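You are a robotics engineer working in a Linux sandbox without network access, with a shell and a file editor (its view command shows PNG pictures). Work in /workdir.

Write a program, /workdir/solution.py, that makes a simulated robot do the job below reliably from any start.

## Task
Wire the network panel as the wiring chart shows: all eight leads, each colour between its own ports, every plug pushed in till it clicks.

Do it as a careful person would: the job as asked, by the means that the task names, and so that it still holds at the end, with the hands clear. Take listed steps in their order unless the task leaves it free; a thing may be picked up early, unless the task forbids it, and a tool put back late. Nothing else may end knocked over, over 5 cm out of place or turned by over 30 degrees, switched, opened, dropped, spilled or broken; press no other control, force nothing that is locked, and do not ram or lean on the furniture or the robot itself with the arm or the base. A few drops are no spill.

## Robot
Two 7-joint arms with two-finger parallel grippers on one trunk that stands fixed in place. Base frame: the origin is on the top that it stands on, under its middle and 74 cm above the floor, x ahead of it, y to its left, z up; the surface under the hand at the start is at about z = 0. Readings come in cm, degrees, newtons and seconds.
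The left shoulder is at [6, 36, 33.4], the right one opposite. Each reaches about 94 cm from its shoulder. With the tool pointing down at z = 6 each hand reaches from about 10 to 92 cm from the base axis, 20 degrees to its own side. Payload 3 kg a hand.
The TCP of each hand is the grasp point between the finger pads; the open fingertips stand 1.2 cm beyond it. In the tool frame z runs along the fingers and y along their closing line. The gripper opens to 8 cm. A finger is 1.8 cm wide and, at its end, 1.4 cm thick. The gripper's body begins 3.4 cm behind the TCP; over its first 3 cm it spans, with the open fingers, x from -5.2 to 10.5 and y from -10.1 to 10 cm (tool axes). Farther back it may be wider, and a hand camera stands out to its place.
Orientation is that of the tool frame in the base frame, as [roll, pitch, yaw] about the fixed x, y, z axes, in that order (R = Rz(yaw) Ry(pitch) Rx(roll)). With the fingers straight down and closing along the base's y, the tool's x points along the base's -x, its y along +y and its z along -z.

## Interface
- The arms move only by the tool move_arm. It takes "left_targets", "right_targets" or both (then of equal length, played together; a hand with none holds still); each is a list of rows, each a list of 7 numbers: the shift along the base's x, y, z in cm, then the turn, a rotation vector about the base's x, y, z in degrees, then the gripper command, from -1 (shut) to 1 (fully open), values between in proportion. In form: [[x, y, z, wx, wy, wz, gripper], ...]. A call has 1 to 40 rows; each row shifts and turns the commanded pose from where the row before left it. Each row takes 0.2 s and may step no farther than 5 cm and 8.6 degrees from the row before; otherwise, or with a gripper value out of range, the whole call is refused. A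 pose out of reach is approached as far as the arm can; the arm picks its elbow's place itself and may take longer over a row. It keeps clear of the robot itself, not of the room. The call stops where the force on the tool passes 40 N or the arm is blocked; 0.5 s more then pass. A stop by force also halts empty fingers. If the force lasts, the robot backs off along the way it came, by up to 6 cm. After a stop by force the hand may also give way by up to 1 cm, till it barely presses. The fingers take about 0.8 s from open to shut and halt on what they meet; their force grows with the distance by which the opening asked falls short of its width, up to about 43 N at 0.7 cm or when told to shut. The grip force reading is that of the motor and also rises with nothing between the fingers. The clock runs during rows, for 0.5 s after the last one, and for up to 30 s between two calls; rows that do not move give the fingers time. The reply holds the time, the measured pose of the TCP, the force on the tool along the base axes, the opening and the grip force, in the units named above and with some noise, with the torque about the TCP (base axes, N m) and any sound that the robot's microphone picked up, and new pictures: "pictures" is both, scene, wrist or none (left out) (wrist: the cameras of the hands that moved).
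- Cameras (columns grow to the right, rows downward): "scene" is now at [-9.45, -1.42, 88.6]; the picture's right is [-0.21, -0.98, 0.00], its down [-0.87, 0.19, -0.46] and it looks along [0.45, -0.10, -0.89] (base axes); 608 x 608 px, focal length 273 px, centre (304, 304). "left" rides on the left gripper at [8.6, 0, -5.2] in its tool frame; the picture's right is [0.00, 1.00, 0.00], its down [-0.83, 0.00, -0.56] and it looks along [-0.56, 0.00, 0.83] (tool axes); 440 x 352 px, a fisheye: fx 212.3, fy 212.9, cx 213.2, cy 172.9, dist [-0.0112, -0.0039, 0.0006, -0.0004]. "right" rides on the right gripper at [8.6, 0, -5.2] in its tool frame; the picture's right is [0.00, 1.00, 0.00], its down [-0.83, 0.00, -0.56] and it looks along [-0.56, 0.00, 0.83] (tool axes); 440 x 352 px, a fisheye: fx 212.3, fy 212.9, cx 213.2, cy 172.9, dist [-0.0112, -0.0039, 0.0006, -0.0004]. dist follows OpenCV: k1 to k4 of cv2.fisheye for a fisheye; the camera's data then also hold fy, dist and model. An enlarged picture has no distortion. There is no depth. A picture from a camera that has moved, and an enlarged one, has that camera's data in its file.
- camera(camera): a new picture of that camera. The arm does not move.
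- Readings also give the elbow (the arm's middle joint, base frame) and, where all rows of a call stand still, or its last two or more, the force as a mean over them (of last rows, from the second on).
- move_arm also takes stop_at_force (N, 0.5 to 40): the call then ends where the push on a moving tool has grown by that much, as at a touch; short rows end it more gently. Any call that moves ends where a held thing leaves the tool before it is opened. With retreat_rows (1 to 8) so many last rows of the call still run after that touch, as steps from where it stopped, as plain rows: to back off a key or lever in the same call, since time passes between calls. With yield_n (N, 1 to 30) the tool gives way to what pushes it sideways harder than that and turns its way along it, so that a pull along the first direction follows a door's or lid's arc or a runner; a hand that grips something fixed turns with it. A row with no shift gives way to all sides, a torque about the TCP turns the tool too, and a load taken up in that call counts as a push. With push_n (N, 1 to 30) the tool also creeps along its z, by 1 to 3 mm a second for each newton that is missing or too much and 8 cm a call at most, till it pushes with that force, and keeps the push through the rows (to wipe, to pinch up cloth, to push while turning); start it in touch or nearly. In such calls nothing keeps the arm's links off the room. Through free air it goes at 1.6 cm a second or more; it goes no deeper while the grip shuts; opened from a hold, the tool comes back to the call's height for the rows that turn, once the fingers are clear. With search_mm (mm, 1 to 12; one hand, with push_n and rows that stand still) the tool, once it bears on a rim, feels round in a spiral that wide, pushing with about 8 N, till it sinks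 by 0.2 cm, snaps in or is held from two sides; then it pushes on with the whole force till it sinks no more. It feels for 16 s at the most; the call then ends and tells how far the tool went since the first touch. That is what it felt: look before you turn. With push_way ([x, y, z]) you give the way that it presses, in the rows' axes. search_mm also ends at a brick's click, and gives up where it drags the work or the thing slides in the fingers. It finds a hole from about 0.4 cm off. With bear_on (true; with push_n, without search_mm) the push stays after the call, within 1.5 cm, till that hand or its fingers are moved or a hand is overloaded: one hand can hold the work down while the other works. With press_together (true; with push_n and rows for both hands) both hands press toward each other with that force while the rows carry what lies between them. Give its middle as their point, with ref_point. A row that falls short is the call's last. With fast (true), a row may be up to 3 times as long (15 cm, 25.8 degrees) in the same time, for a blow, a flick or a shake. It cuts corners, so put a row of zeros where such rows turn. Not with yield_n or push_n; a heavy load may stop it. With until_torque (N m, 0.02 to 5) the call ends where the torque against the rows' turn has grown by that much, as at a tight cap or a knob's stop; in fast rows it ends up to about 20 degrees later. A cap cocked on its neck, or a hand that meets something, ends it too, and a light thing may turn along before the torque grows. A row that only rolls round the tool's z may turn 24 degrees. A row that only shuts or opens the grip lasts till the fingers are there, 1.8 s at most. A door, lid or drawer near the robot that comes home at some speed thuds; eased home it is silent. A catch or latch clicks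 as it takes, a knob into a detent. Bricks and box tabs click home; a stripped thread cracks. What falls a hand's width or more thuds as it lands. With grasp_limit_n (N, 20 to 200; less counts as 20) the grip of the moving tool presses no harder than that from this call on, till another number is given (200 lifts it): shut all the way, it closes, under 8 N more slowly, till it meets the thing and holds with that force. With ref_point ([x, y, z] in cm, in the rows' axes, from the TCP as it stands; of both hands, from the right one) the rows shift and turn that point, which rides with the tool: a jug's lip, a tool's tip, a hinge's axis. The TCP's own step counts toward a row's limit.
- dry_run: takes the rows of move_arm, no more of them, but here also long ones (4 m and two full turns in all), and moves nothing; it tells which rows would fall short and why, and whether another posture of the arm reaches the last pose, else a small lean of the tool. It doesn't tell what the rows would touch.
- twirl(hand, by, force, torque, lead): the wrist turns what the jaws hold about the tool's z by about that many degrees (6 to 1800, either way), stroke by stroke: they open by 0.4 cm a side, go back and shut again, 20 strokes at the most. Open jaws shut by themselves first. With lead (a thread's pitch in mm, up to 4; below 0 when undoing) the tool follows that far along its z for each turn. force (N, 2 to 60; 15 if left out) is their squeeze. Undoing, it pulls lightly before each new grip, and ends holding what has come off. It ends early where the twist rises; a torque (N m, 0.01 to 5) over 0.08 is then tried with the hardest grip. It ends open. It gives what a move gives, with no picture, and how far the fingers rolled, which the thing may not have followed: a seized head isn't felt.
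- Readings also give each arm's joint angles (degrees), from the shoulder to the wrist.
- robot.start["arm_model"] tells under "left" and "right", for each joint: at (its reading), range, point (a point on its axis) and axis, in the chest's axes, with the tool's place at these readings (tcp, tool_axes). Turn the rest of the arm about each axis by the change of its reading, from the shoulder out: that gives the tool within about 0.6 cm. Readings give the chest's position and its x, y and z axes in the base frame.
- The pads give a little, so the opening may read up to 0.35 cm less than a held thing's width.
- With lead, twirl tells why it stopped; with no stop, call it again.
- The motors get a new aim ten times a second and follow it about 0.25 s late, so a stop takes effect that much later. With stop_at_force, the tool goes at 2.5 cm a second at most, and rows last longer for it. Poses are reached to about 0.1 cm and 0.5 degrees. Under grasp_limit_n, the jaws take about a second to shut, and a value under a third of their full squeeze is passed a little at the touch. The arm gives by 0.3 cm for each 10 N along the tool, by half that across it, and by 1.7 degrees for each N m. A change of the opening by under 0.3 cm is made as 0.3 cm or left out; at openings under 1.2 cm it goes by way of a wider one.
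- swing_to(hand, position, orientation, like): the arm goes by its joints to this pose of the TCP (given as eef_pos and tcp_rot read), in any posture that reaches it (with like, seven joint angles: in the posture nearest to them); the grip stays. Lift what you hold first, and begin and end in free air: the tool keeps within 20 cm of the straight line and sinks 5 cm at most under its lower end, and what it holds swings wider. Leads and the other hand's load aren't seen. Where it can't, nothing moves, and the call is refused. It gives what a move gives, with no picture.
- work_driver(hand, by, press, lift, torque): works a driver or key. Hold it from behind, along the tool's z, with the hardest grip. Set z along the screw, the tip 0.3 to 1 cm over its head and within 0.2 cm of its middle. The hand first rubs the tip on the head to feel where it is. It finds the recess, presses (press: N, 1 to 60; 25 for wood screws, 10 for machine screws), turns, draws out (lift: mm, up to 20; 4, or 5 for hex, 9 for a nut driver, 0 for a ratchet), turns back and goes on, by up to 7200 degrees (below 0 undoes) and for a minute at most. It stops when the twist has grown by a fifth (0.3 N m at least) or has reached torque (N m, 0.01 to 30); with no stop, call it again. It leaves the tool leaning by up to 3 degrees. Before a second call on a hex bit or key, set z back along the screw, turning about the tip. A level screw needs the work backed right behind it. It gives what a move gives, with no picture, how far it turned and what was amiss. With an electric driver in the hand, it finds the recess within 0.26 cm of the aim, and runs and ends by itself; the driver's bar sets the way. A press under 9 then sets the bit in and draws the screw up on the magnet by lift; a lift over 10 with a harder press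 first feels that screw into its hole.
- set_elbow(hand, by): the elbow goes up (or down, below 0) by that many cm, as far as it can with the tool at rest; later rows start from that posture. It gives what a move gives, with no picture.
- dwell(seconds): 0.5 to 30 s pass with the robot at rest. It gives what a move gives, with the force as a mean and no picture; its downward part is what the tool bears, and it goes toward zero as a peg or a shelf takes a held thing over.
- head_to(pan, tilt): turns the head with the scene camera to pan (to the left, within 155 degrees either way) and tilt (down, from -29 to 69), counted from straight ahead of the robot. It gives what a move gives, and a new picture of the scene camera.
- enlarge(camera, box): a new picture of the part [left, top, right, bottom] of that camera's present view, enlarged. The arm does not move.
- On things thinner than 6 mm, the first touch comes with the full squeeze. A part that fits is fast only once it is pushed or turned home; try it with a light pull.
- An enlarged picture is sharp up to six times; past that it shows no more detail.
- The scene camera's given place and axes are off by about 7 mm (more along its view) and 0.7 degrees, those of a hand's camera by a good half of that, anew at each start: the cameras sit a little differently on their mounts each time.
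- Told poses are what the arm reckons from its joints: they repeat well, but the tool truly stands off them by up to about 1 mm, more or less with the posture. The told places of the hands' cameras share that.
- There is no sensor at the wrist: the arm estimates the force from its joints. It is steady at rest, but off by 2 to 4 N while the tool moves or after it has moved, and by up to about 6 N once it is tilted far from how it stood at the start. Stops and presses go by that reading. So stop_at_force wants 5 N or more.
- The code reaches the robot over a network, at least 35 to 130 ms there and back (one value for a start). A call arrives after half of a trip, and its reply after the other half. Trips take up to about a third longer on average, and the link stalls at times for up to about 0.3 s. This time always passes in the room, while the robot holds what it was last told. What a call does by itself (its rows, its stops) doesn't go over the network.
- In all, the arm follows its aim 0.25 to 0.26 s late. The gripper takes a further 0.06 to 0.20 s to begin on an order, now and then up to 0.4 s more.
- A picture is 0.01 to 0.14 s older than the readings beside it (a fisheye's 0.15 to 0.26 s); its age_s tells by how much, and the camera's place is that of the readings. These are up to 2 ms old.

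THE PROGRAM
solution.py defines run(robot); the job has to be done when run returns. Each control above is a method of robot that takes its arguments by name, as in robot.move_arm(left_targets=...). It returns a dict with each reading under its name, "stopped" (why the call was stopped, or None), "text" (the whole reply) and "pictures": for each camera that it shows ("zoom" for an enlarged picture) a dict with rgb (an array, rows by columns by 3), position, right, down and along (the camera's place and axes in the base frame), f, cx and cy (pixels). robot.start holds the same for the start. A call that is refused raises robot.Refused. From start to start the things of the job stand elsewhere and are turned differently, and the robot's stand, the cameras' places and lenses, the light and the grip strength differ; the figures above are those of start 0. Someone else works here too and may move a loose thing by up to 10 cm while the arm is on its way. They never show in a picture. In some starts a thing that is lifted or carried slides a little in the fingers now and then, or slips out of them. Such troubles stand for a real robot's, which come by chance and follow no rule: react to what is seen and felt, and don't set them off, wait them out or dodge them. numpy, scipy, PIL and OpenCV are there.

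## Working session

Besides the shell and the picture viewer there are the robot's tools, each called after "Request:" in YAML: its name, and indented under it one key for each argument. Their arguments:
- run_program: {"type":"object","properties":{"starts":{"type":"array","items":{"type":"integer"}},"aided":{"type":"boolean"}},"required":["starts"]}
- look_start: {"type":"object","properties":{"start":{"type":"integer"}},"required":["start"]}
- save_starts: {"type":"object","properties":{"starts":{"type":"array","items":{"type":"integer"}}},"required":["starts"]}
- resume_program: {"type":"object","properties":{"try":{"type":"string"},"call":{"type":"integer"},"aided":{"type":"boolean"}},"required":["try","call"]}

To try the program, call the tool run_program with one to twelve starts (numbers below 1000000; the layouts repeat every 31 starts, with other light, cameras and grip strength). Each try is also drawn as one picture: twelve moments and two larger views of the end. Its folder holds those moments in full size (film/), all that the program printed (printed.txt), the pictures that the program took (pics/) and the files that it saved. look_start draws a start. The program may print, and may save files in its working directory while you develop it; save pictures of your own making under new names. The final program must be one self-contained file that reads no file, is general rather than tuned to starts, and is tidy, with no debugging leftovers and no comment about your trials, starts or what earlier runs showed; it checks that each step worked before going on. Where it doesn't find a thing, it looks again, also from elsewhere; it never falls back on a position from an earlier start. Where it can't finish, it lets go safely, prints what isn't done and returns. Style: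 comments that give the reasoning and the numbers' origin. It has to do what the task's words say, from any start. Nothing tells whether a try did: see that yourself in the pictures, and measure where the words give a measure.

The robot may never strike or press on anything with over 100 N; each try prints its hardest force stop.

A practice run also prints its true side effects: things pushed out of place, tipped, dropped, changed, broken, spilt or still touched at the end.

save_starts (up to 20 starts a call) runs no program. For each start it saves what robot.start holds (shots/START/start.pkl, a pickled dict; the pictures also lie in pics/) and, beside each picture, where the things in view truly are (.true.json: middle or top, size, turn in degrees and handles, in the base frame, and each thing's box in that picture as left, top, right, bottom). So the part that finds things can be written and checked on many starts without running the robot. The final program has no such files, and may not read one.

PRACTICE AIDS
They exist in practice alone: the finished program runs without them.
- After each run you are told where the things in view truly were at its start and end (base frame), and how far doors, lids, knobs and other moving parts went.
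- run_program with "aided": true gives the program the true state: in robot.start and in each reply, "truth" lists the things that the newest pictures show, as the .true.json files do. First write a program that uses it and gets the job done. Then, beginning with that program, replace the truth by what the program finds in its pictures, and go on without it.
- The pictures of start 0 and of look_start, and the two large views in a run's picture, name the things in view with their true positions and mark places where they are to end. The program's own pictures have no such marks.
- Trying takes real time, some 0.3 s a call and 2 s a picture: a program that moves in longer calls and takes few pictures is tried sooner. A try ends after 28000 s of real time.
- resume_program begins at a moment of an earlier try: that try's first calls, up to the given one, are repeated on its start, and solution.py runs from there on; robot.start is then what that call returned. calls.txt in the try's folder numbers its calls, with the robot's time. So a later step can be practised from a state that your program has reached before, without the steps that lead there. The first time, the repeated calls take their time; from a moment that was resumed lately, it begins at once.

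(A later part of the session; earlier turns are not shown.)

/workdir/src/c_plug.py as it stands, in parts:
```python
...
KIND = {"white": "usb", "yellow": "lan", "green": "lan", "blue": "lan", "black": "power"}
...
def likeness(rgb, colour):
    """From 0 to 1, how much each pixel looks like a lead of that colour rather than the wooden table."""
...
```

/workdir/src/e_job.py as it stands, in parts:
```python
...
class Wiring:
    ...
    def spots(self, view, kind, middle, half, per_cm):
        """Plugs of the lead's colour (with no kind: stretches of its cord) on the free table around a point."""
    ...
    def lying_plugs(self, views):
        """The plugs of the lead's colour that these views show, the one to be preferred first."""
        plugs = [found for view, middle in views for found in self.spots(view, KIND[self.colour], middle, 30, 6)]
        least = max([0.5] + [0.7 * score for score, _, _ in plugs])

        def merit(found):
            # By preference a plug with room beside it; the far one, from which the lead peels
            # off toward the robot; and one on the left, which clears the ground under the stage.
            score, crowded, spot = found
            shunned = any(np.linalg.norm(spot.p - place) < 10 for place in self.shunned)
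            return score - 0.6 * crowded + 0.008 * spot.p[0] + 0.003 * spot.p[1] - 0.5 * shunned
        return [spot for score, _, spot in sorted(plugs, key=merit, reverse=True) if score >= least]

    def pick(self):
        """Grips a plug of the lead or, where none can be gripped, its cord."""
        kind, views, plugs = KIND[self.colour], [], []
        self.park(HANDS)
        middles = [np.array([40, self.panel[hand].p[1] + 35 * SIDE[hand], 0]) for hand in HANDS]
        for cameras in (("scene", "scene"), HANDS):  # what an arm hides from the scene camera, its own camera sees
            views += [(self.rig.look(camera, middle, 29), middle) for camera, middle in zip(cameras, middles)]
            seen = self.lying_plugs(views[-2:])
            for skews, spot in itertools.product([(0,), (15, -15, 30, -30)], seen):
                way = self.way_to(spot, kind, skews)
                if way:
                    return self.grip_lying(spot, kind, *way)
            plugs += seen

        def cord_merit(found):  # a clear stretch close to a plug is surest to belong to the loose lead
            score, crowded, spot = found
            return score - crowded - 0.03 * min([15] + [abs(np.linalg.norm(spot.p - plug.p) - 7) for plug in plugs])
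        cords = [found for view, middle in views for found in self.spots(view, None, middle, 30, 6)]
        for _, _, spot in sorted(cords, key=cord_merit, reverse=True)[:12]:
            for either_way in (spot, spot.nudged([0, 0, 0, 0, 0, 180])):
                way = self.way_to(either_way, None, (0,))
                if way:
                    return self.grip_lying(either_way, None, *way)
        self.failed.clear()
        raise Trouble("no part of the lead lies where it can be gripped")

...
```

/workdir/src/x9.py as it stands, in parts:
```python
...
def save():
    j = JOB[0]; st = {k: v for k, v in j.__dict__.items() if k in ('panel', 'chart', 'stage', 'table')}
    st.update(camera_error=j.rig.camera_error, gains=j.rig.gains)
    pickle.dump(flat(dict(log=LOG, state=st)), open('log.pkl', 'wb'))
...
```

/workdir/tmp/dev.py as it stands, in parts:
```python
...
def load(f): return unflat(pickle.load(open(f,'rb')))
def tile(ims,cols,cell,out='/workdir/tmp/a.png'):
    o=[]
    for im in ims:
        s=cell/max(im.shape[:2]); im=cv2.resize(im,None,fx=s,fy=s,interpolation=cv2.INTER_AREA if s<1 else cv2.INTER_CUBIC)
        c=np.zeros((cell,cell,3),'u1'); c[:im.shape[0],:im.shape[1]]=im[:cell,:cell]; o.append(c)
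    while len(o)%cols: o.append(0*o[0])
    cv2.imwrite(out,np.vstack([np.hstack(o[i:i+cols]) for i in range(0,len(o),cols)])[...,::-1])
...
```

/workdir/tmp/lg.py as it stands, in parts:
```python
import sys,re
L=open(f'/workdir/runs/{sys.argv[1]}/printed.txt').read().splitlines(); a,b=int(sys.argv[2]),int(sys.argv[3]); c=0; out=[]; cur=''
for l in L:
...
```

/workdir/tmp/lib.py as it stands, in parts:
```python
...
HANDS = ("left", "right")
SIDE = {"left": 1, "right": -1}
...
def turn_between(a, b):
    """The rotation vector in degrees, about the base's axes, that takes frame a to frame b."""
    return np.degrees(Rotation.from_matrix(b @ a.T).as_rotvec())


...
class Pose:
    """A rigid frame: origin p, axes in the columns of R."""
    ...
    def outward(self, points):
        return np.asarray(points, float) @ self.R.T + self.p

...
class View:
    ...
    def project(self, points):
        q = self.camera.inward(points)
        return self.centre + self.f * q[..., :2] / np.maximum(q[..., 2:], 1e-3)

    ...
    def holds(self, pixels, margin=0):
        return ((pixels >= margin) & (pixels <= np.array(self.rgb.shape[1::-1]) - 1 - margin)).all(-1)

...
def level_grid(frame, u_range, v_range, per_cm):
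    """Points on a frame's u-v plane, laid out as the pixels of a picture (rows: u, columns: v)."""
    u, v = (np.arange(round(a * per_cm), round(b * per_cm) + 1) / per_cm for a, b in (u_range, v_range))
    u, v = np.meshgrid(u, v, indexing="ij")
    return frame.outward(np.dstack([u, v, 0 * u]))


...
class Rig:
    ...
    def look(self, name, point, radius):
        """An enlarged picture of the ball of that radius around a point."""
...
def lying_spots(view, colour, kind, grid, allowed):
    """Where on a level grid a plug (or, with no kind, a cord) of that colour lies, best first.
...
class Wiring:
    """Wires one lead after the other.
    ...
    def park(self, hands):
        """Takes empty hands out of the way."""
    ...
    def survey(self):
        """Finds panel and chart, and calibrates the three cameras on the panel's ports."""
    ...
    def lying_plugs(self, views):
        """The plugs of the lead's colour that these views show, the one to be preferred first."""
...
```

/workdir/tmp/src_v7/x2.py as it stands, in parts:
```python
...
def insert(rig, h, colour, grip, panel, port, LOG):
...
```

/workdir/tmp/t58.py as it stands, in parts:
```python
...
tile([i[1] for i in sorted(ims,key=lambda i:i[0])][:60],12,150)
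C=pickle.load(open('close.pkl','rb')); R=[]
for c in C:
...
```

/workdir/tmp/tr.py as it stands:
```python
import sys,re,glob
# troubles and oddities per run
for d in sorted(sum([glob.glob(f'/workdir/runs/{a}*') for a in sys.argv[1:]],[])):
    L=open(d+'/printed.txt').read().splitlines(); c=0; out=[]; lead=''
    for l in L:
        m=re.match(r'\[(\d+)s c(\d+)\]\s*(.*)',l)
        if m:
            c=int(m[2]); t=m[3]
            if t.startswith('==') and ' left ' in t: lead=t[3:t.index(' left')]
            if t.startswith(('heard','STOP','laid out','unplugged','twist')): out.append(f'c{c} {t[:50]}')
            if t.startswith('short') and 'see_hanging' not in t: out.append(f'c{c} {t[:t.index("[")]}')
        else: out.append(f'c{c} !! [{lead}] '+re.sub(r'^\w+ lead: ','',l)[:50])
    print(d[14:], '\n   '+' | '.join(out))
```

View /workdir/tmp/a.png

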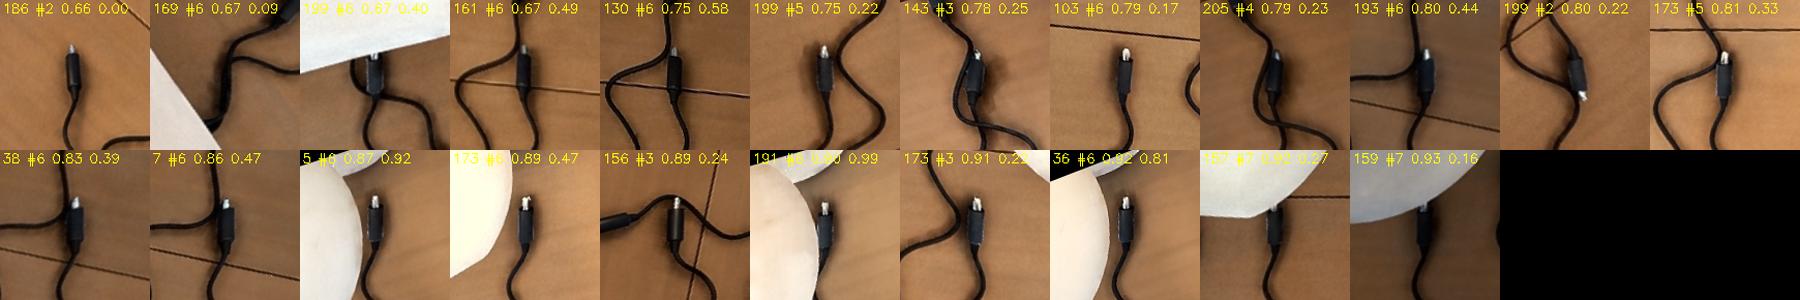

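```bash
cd /workdir/tmp && cat > t59.py <<'EOF'
import sys; sys.path.insert(0,'/workdir/tmp')
from dev import *
C=pickle.load(open('close.pkl','rb')); R=[]
for c in C:
    v=c['view']; v.rgb=cv2.imdecode(v.rgb,1); f=Pose([*c['point'][:2],c['table']+.6],np.eye(3)); g=level_grid(f,(-6.5,6.5),(-6.5,6.5),10)
    s=lying_spots(v,'black','power',g,(abs(g-f.p).max(2)<3.5)&v.holds(v.project(g),25))
    o=c['spots'][0]; n=min(s,key=lambda x:np.linalg.norm(x[2].p-o[2].p)); R.append((np.linalg.norm(n[2].p-o[2].p)+abs(turn_between(n[2].R,o[2].R)[2])/100,c,o,n))
ims=[]
for d,c,o,n in sorted(R,key=lambda r:-r[0])[:10]:
    v=c['view']; 
    for src in (v.rgb,np.uint8(np.dstack([likeness(v.rgb,'black')]*3)*255)):
        im=src.copy()
        for s,col in((o,(255,0,255)),(n,(0,255,255))):
            a,b=v.project(np.array([s[2].p,s[2].outward([1.3,0,0])])).astype(int); cv2.arrowedLine(im,tuple(map(int,a)),tuple(map(int,b)),col,2)
        p=v.project(o[2].p).astype(int); h=120; im=im[max(p[1]-h,0):p[1]+h,max(p[0]-h,0):p[0]+h].copy()
        cv2.putText(im,f"{c['run'][9:]} {o[0]:.2f} {n[0]:.2f}",(3,20),0,.6,(255,255,0),2); ims.append(im)
tile(ims,10,180)
EOF
python t59.py
```

```text
(no output)
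```

View /workdir/tmp/a.png

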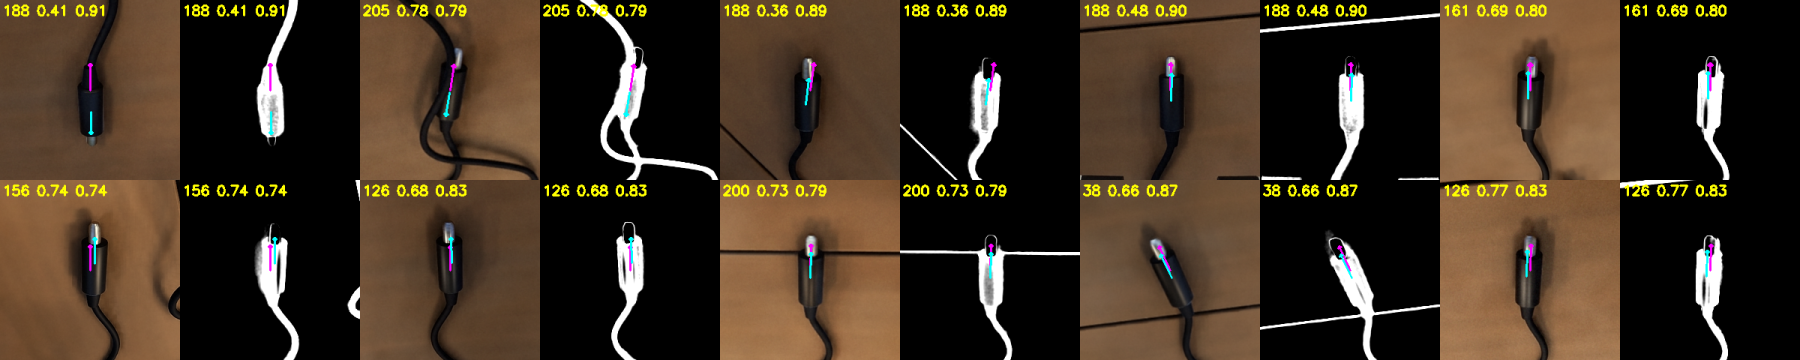

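```bash
cd /workdir && cat > src/x7.py <<'EOF'


def run(robot):
    j = Wiring(robot); rig = j.rig
    try:
        j.survey(); j.park(HANDS)
        middles = [np.array([40, j.panel[hand].p[1] + 35 * SIDE[hand], 0]) for hand in HANDS]
        A = [(rig.look(c, m, 29), m) for c, m in zip(('scene', 'scene'), middles)]
        B = [(rig.look(c, m, 29), m) for c, m in zip(HANDS, middles)]
        for j.colour in KIND:
            a, b = j.lying_plugs(A), j.lying_plugs(B)
            def near(p):
                q = min(a, key=lambda q: np.linalg.norm(q.p - p.p)); d = np.linalg.norm(q.p - p.p)
                return f"{d:.1f}/{turn_between(q.R, p.R)[2]:.0f}" if d < 2 else str(p.p[:2].round())
            print(j.colour, len(a), len(b), [near(p) for p in b])
    except Exception: traceback.print_exc(file=sys.stdout)
    save()
EOF
./mk src/x7.py
```

```text
(no output)
```

Request:
run_program:
  starts: [201,205,188]
  aided: true

```text
start 201: the program ran to its end; ended at 43 s after 31 calls; force stops 0; side effects: none; picture: runs/052_start201/film.png
truly, at the start (base frame, cm): yellow network lead middle [36.9, 10.8, 0.2]; yellow network plug middle [24.4, 10.7, 0.7], turned -90.0 degrees; yellow network plug middle [49.2, 10.8, 0.7], turned -90.0 degrees; white usb lead middle [42.6, 18.5, 0.2]; white usb plug middle [30.8, 16.9, 0.5], turned -76.0 degrees; white usb plug middle [54.5, 22.7, 0.5], turned -76.0 degrees; black power lead middle [35.1, 20.8, 0.2]; black power plug middle [22.9, 21.0, 0.6], turned -91.0 degrees; black power plug middle [47.3, 20.6, 0.6], turned -91.0 degrees; black power lead middle [31.3, 27.8, 0.2]; black power plug middle [19.1, 26.2, 0.6], turned -83.0 degrees; black power plug middle [43.4, 29.4, 0.6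], turned -83.0 degrees; blue network lead middle [41.1, -36.6, 0.2]; blue network plug middle [28.7, -36.4, 0.7], turned -91.0 degrees; blue network plug middle [53.5, -36.9, 0.7], turned -91.0 degrees; green network lead middle [37.4, -41.9, 0.2]
truly, at the end (base frame, cm): yellow network lead middle [36.9, 10.8, 0.2]; yellow network plug middle [24.4, 10.7, 0.7], turned -90.0 degrees; yellow network plug middle [49.2, 10.8, 0.7], turned -90.0 degrees; white usb lead middle [42.6, 18.5, 0.2]; white usb plug middle [30.8, 16.9, 0.5], turned -76.0 degrees; white usb plug middle [54.5, 22.7, 0.5], turned -76.0 degrees; black power lead middle [35.1, 20.8, 0.2]; black power plug middle [22.9, 21.0, 0.6], turned -91.0 degrees; black power plug middle [47.3, 20.6, 0.6], turned -91.0 degrees; black power lead middle [31.3, 27.8, 0.2]; black power plug middle [19.1, 26.2, 0.6], turned -83.0 degrees; black power plug middle [43.4, 29.4, 0.6], turned -83.0 degrees; blue network lead middle [41.1, -36.6, 0.2]; blue network plug middle [28.7, -36.4, 0.7], turned -91.0 degrees; blue network plug middle [53.5, -36.9, 0.7], turned -91.0 degrees; green network lead middle [37.4, -41.9, 0.2]
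[23s c14] calib left True [-0.1  -0.22 -0.07  0.17 -0.31  0.03] [ 30.58 -12.8    3.32] [1.06 1.   0.95] [-34.5, -19.7, 12.0, 141.2, 4.8, 58.2, -116.0]
[41s c25] calib right True [-0.02 -0.32 -0.03 -0.08  0.63 -0.24] [ 30.65 -12.83   3.23] [1.01 1.   0.98] [-4.5, -20.2, -16.4, 141.1, -6.6, 58.5, -106.6]
[41s c27] chart [24.  -1.  -3.3] 2.6 1.6
white 2 10 ['[50. 21.]', '[43. 19.]', '[ 42. -38.]', '[34. 19.]', '0.8/12', '0.8/18', '[43.  7.]', '[15. 13.]', '[37.  7.]', '[41.  7.]']
yellow 2 2 ['[44. 10.]', '0.5/-12']
green 2 2 ['0.2/12', '0.5/0']
blue 2 2 ['0.4/12', '0.0/0']
black 7 10 ['0.2/0', '0.2/-6', '0.5/6', '0.5/6', '0.2/6', '0.2/6', '[ 19. -51.]', '0.2/0', '[ 46. -25.]', '[ 46. -29.]']

start 205: the program ran to its end; ended at 44 s after 31 calls; force stops 0; side effects: none; picture: runs/052_start205/film.png
truly, at the start (base frame, cm): yellow network lead middle [27.7, 23.6, 0.3]; yellow network plug middle [15.6, 23.6, 0.7], turned -95.0 degrees; yellow network plug middle [40.3, 21.2, 0.7], turned -95.0 degrees; white usb lead middle [43.1, 24.8, 0.2]; white usb plug middle [30.9, 24.7, 0.5], turned -89.0 degrees; white usb plug middle [55.2, 25.0, 0.5], turned -89.0 degrees; black power lead middle [48.0, 30.0, 0.7]; black power plug middle [35.8, 28.4, 0.6], turned -82.0 degrees; black power plug middle [60.0, 31.6, 0.6], turned -82.0 degrees; black power lead middle [41.7, 35.5, 0.2]; black power plug middle [30.5, 40.6, 0.6], turned -114.0 degrees; black power plug middle [52.7, 30.5, 0.6], turned -114.0 degrees; blue network lead middle [31.2, -26.9, 0.2]; blue network plug middle [18.8, -26.3, 0.7], turned -93.0 degrees; blue network plug middle [43.5, -27.5, 0.7], turned -93.0 degrees; green network lead middle [42.9, -31.7, 0.2]
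truly, at the end (base frame, cm): yellow network lead middle [27.7, 23.6, 0.3]; yellow network plug middle [15.6, 23.6, 0.7], turned -95.0 degrees; yellow network plug middle [40.3, 21.2, 0.7], turned -95.0 degrees; white usb lead middle [43.1, 24.8, 0.2]; white usb plug middle [30.9, 24.7, 0.5], turned -89.0 degrees; white usb plug middle [55.2, 25.0, 0.5], turned -89.0 degrees; black power lead middle [48.0, 30.0, 0.7]; black power plug middle [35.8, 28.4, 0.6], turned -82.0 degrees; black power plug middle [60.0, 31.6, 0.6], turned -82.0 degrees; black power lead middle [41.7, 35.5, 0.2]; black power plug middle [30.5, 40.6, 0.6], turned -114.0 degrees; black power plug middle [52.7, 30.5, 0.6], turned -114.0 degrees; blue network lead middle [31.2, -26.9, 0.2]; blue network plug middle [18.8, -26.3, 0.7], turned -93.0 degrees; blue network plug middle [43.5, -27.5, 0.7], turned -93.0 degrees; green network lead middle [42.9, -31.7, 0.2]
[22s c14] calib left True [-0.21 -0.01  0.7   0.4   0.39 -0.4 ] [27.93 -3.55  3.33] [0.99 1.02 1.  ] [-28.0, -19.4, 6.0, 141.3, 2.2, 58.1, -113.2]
[41s c25] calib right True [ 0.37 -0.38 -0.74 -0.09 -0.13 -0.09] [28.   -3.64  3.32] [0.98 1.02 1.  ] [-5.9, -20.1, -15.2, 141.2, -5.9, 58.4, -107.0]
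[41s c27] chart [21.8  0.8 -3.3] 0.6 -2.4
white 2 8 ['[51. 25.]', '1.0/6', '[43.  5.]', '0.2/0', '[41. 16.]', '[ 23. -23.]', '[36. 16.]', '[39. 16.]']
yellow 2 3 ['[35. 21.]', '0.4/0', '1.1/12']
green 2 2 ['0.3/12', '0.3/0']
blue 2 2 ['0.5/-6', '0.4/0']
black 8 11 ['0.4/0', '0.2/-12', '0.2/0', '[51. 32.]', '0.3/0', '0.5/0', '0.4/6', '0.2/-6', '0.3/0', '[ 43. -19.]', '[ 43. -16.]']

start 188: the program ran to its end; ended at 44 s after 31 calls; force stops 0; side effects: none; picture: runs/052_start188/film.png
truly, at the start (base frame, cm): yellow network lead middle [38.0, 16.5, 0.2]; yellow network plug middle [25.6, 17.4, 0.7], turned -94.0 degrees; yellow network plug middle [50.3, 15.6, 0.7], turned -94.0 degrees; white usb lead middle [37.1, 21.2, 0.2]; white usb plug middle [24.8, 21.9, 0.5], turned -93.0 degrees; white usb plug middle [49.2, 20.5, 0.5], turned -93.0 degrees; black power lead middle [44.4, 24.4, 0.2]; black power plug middle [32.3, 25.9, 0.6], turned -97.0 degrees; black power plug middle [56.5, 22.8, 0.6], turned -97.0 degrees; black power lead middle [33.1, 31.7, 0.2]; black power plug middle [20.8, 31.9, 0.6], turned -91.0 degrees; black power plug middle [45.2, 31.4, 0.6], turned -91.0 degrees; blue network lead middle [31.6, -31.0, 0.3]; blue network plug middle [19.6, -28.1, 0.7], turned -103.0 degrees; blue network plug middle [43.7, -33.8, 0.7], turned -103.0 degrees; green network lead middle [32.3, -36.4, 0.2]
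truly, at the end (base frame, cm): yellow network lead middle [38.0, 16.5, 0.2]; yellow network plug middle [25.6, 17.4, 0.7], turned -94.0 degrees; yellow network plug middle [50.3, 15.6, 0.7], turned -94.0 degrees; white usb lead middle [37.1, 21.2, 0.2]; white usb plug middle [24.8, 21.9, 0.5], turned -93.0 degrees; white usb plug middle [49.2, 20.5, 0.5], turned -93.0 degrees; black power lead middle [44.4, 24.4, 0.2]; black power plug middle [32.3, 25.9, 0.6], turned -97.0 degrees; black power plug middle [56.5, 22.8, 0.6], turned -97.0 degrees; black power lead middle [33.1, 31.7, 0.2]; black power plug middle [20.8, 31.9, 0.6], turned -91.0 degrees; black power plug middle [45.2, 31.4, 0.6], turned -91.0 degrees; blue network lead middle [31.6, -31.0, 0.3]; blue network plug middle [19.6, -28.1, 0.7], turned -103.0 degrees; blue network plug middle [43.7, -33.8, 0.7], turned -103.0 degrees; green network lead middle [32.3, -36.4, 0.2]
[24s c14] calib left True [ 0.24  0.37  0.16 -0.29 -0.1  -0.15] [32.61 -8.33  3.35] [1.03 1.04 0.94] [-31.7, -19.7, 9.4, 141.4, 3.8, 58.1, -114.6]
[42s c25] calib right True [ 0.04 -0.44  0.77 -0.48  0.22 -0.45] [32.58 -8.38  3.27] [1.02 1.04 0.94] [-12.2, -19.9, -9.2, 141.5, -3.8, 58.0, -108.5]
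[42s c27] chart [23.   1.5 -3.4] -0.9 -0.9
white 2 10 ['0.5/-12', '[ 32. -33.]', '[ 24. -30.]', '[46. 11.]', '0.5/-6', '[ 28. -28.]', '[14. 16.]', '[40. 11.]', '[43. 11.]', '[ 35. -28.]']
yellow 2 5 ['[46. 16.]', '[39. 18.]', '[30. 18.]', '[37. 16.]', '[42. 18.]']
green 2 2 ['0.3/0', '0.2/-6']
blue 2 2 ['0.2/0', '0.7/0']
black 8 10 ['0.2/0', '0.2/0', '0.5/0', '0.4/0', '0.4/0', '0.4/0', '0.3/0', '0.4/0', '[ 48. -21.]', '[ 48. -25.]']
```

```bash
cd /workdir && cat > tmp/t60.py <<'EOF'
import sys; sys.path.insert(0,'/workdir/tmp')
from dev import *
ims=[]
for r in sys.argv[1:]:
    L=load(f'/workdir/runs/{r}/log.pkl')['log']
    for e in L[-2:]:
        v=e['view']; ims+=[v.rgb,np.uint8(np.dstack([likeness(v.rgb,c) for c in('white','yellow','black')])*255)]
print(v.rgb.shape); tile(ims,4,400)
EOF
python tmp/t60.py 052_start201 052_start188
```

```text
(440, 440, 3)
```

View /workdir/tmp/a.png

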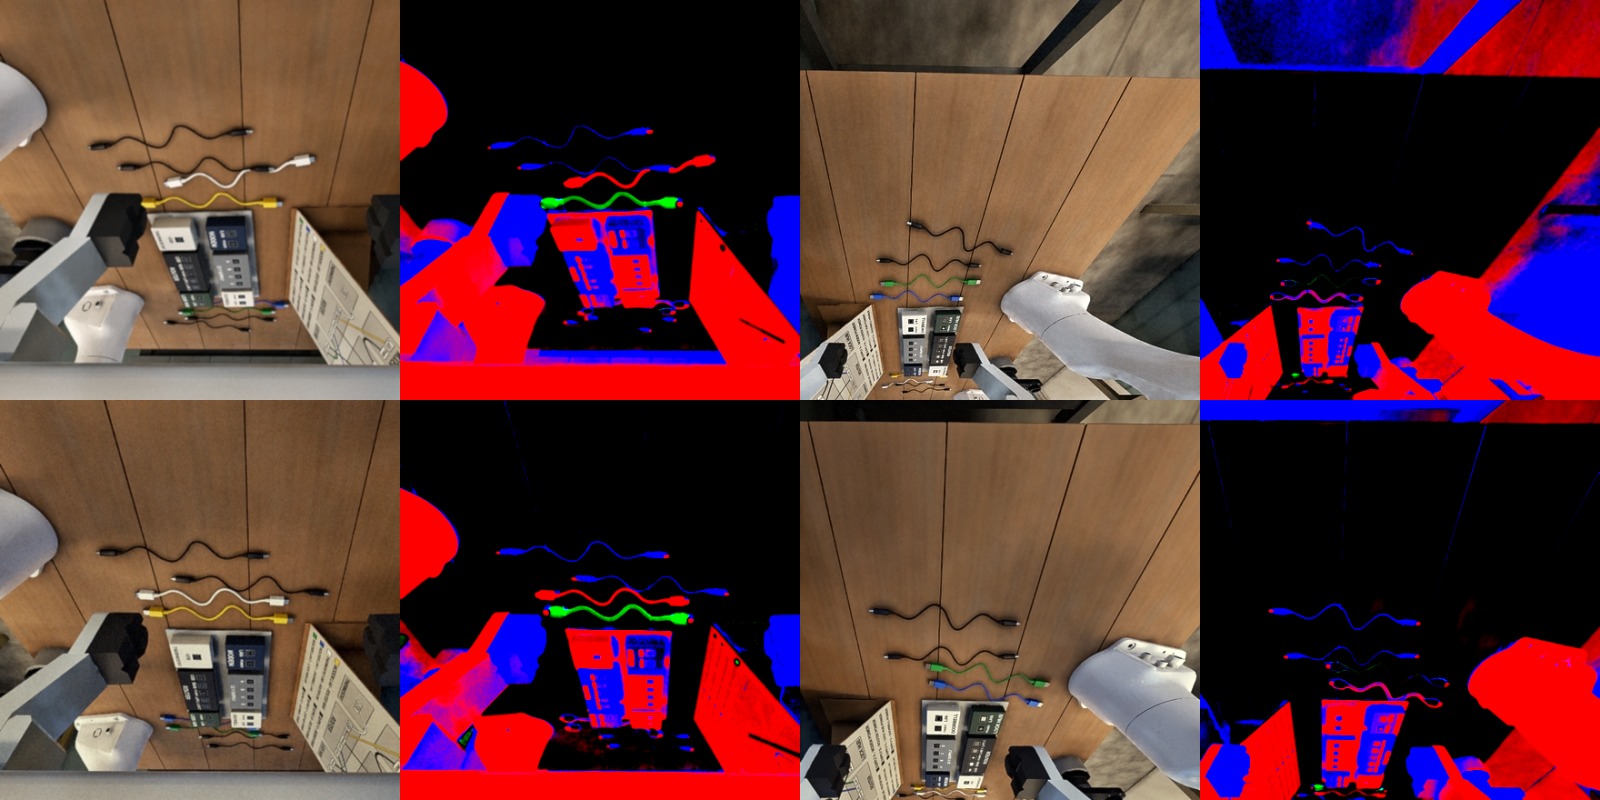

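```bash
cd /workdir && python - <<'EOF'
s=open('src/e_job.py').read()
def rep(a,b):
    global s
    assert s.count(a)==1,(a,s.count(a)); s=s.replace(a,b)
rep("for view, middle in views for found in self.spots(view, KIND[self.colour], middle, 30, 6)]","for view, middle, half in views for found in self.spots(view, KIND[self.colour], middle, half, 6)]")
rep("for view, middle in views for found in self.spots(view, None, middle, 30, 6)]","for view, middle, half in views for found in self.spots(view, None, middle, half, 6)]")
old=s[s.index("        middles = [np.array([40, self.panel[hand]"):s.index("            for skews, spot in itertools.product([(0,)")]
rep(old,'''        # The table on either side of the panel; then the strips that the arms can hide, through their own cameras.
        for looks in ([("scene", [40, self.panel[hand].p[1] + 35 * SIDE[hand], 0], 30) for hand in HANDS],
                      [(hand, [x, 50 * SIDE[hand], 0], 18) for hand in HANDS for x in (29, 53)]):
            views += [(self.rig.look(camera, middle, half - 1), middle, half) for camera, middle, half in looks]
            seen = self.lying_plugs(views[-len(looks):])
''')
open('src/e_job.py','w').write(s)
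EOF
cat > src/x7.py <<'EOF'


def run(robot):
    j = Wiring(robot); rig = j.rig
    try:
        j.survey(); j.park(HANDS)
        A, B = ([(rig.look(c, m, h - 1), m, h) for c, m, h in looks] for looks in ([("scene", [40, j.panel[hand].p[1] + 35 * SIDE[hand], 0], 30) for hand in HANDS],
                      [(hand, [x, 50 * SIDE[hand], 0], 18) for hand in HANDS for x in (29, 53)]))
        for j.colour in KIND:
            a, b = j.lying_plugs(A), j.lying_plugs(B)
            def near(p):
                q = min(a, key=lambda q: np.linalg.norm(q.p - p.p)); d = np.linalg.norm(q.p - p.p)
                return f"{d:.1f}/{turn_between(q.R, p.R)[2]:.0f}" if d < 2 else str(p.p[:2].round())
            print(j.colour, len(a), len(b), [near(p) for p in b])
    except Exception: traceback.print_exc(file=sys.stdout)
    save()
EOF
sed -i "s/^wrapm('calibrate'.*/wrapm('calibrate', lambda s, r, h, _: r or P('calib failed', h))/" src/x9.py; ./mk src/x7.py
```

```text
(no output)
```

Request:
run_program:
  starts: [201,205]
  aided: true

```text
start 201: the program ran to its end; ended at 43 s after 33 calls; force stops 0; side effects: none; picture: runs/053_start201/film.png
truly, at the start (base frame, cm): yellow network lead middle [36.9, 10.8, 0.2]; yellow network plug middle [24.4, 10.7, 0.7], turned -90.0 degrees; yellow network plug middle [49.2, 10.8, 0.7], turned -90.0 degrees; white usb lead middle [42.6, 18.5, 0.2]; white usb plug middle [30.8, 16.9, 0.5], turned -76.0 degrees; white usb plug middle [54.5, 22.7, 0.5], turned -76.0 degrees; black power lead middle [35.1, 20.8, 0.2]; black power plug middle [22.9, 21.0, 0.6], turned -91.0 degrees; black power plug middle [47.3, 20.6, 0.6], turned -91.0 degrees; black power lead middle [31.3, 27.8, 0.2]; black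 power plug middle [19.1, 26.2, 0.6], turned -83.0 degrees; black power plug middle [43.4, 29.4, 0.6], turned -83.0 degrees; blue network lead middle [41.1, -36.6, 0.2]; blue network plug middle [28.7, -36.4, 0.7], turned -91.0 degrees; blue network plug middle [53.5, -36.9, 0.7], turned -91.0 degrees; green network lead middle [37.4, -41.9, 0.2]
truly, at the end (base frame, cm): yellow network lead middle [36.9, 10.8, 0.2]; yellow network plug middle [24.4, 10.7, 0.7], turned -90.0 degrees; yellow network plug middle [49.2, 10.8, 0.7], turned -90.0 degrees; white usb lead middle [42.6, 18.5, 0.2]; white usb plug middle [30.8, 16.9, 0.5], turned -76.0 degrees; white usb plug middle [54.5, 22.7, 0.5], turned -76.0 degrees; black power lead middle [35.1, 20.8, 0.2]; black power plug middle [22.9, 21.0, 0.6], turned -91.0 degrees; black power plug middle [47.3, 20.6, 0.6], turned -91.0 degrees; black power lead middle [31.3, 27.8, 0.2]; black power plug middle [19.1, 26.2, 0.6], turned -83.0 degrees; black power plug middle [43.4, 29.4, 0.6], turned -83.0 degrees; blue network lead middle [41.1, -36.6, 0.2]; blue network plug middle [28.7, -36.4, 0.7], turned -91.0 degrees; blue network plug middle [53.5, -36.9, 0.7], turned -91.0 degrees; green network lead middle [37.4, -41.9, 0.2]
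[41s c27] chart [24.  -1.  -3.3] 2.8 1.8
white 2 2 ['[ 27. -32.]', '[ 32. -32.]']
yellow 2 0 []
green 2 2 ['0.2/6', '0.5/0']
blue 2 2 ['0.2/6', '0.3/0']
black 7 5 ['0.3/6', '0.0/6', '0.3/0', '0.5/0', '[ 19. -51.]']

start 205: the program ran to its end; ended at 44 s after 33 calls; force stops 0; side effects: none; picture: runs/053_start205/film.png
truly, at the start (base frame, cm): yellow network lead middle [27.7, 23.6, 0.3]; yellow network plug middle [15.6, 23.6, 0.7], turned -95.0 degrees; yellow network plug middle [40.3, 21.2, 0.7], turned -95.0 degrees; white usb lead middle [43.1, 24.8, 0.2]; white usb plug middle [30.9, 24.7, 0.5], turned -89.0 degrees; white usb plug middle [55.2, 25.0, 0.5], turned -89.0 degrees; black power lead middle [48.0, 30.0, 0.7]; black power plug middle [35.8, 28.4, 0.6], turned -82.0 degrees; black power plug middle [60.0, 31.6, 0.6], turned -82.0 degrees; black power lead middle [41.7, 35.5, 0.2]; black power plug middle [30.5, 40.6, 0.6], turned -114.0 degrees; black power plug middle [52.7, 30.5, 0.6], turned -114.0 degrees; blue network lead middle [31.2, -26.9, 0.2]; blue network plug middle [18.8, -26.3, 0.7], turned -93.0 degrees; blue network plug middle [43.5, -27.5, 0.7], turned -93.0 degrees; green network lead middle [42.9, -31.7, 0.2]
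truly, at the end (base frame, cm): yellow network lead middle [27.7, 23.6, 0.3]; yellow network plug middle [15.6, 23.6, 0.7], turned -95.0 degrees; yellow network plug middle [40.3, 21.2, 0.7], turned -95.0 degrees; white usb lead middle [43.1, 24.8, 0.2]; white usb plug middle [30.9, 24.7, 0.5], turned -89.0 degrees; white usb plug middle [55.2, 25.0, 0.5], turned -89.0 degrees; black power lead middle [48.0, 30.0, 0.7]; black power plug middle [35.8, 28.4, 0.6], turned -82.0 degrees; black power plug middle [60.0, 31.6, 0.6], turned -82.0 degrees; black power lead middle [41.7, 35.5, 0.2]; black power plug middle [30.5, 40.6, 0.6], turned -114.0 degrees; black power plug middle [52.7, 30.5, 0.6], turned -114.0 degrees; blue network lead middle [31.2, -26.9, 0.2]; blue network plug middle [18.8, -26.3, 0.7], turned -93.0 degrees; blue network plug middle [43.5, -27.5, 0.7], turned -93.0 degrees; green network lead middle [42.9, -31.7, 0.2]
[41s c27] chart [21.8  0.8 -3.3] 0.6 -2.4
white 2 0 []
yellow 2 0 []
green 2 1 ['0.6/-6']
blue 2 0 []
black 8 5 ['0.2/0', '0.1/6', '0.1/6', '0.3/0', '0.3/0']
```

```bash
cd /workdir && rm -rf tmp/src_v8 && cp -r src tmp/src_v8 && cat >> src/x9.py <<'EOF'
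import builtins, io
_OUT = []
def print(*a, **k):
    s = io.StringIO(); builtins.print(*a, file=s); _OUT.append(s.getvalue())
    if not s.getvalue().startswith('['): builtins.print(*a)
_save = save
def save():
    open('dev.txt', 'w').write(''.join(_OUT)); _save()
EOF
sed -i "s#open(f'/workdir/runs/{sys.argv\[1\]}/printed.txt')#open(sorted(__import__('glob').glob(f'/workdir/runs/{sys.argv[1]}/[dp][er][vi]*.txt'))[0])#" tmp/lg.py; sed -i "s#open(d+'/printed.txt')#open(sorted(glob.glob(d+'/[dp][er][vi]*.txt'))[0])#" tmp/tr.py; python tmp/tr.py 050_start205; ./mk; rm -f tmp/cases.pkl; df -h /workdir | tail -1
```

```text
050_start205 
   c307 !! [SUPPLY B] the fingers closed to 0.0 cm | c329 !! [SUPPLY B] the fingers closed to 0.0 cm | c352 !! [SUPPLY B] the fingers closed to 0.0 cm | c374 !! [SUPPLY B] the fingers closed to 0.0 cm | c387 laid out | c655 !! [SUPPLY D] all eight leads are plugged in
/dev/vda        252G   17G   65G  21% /
```

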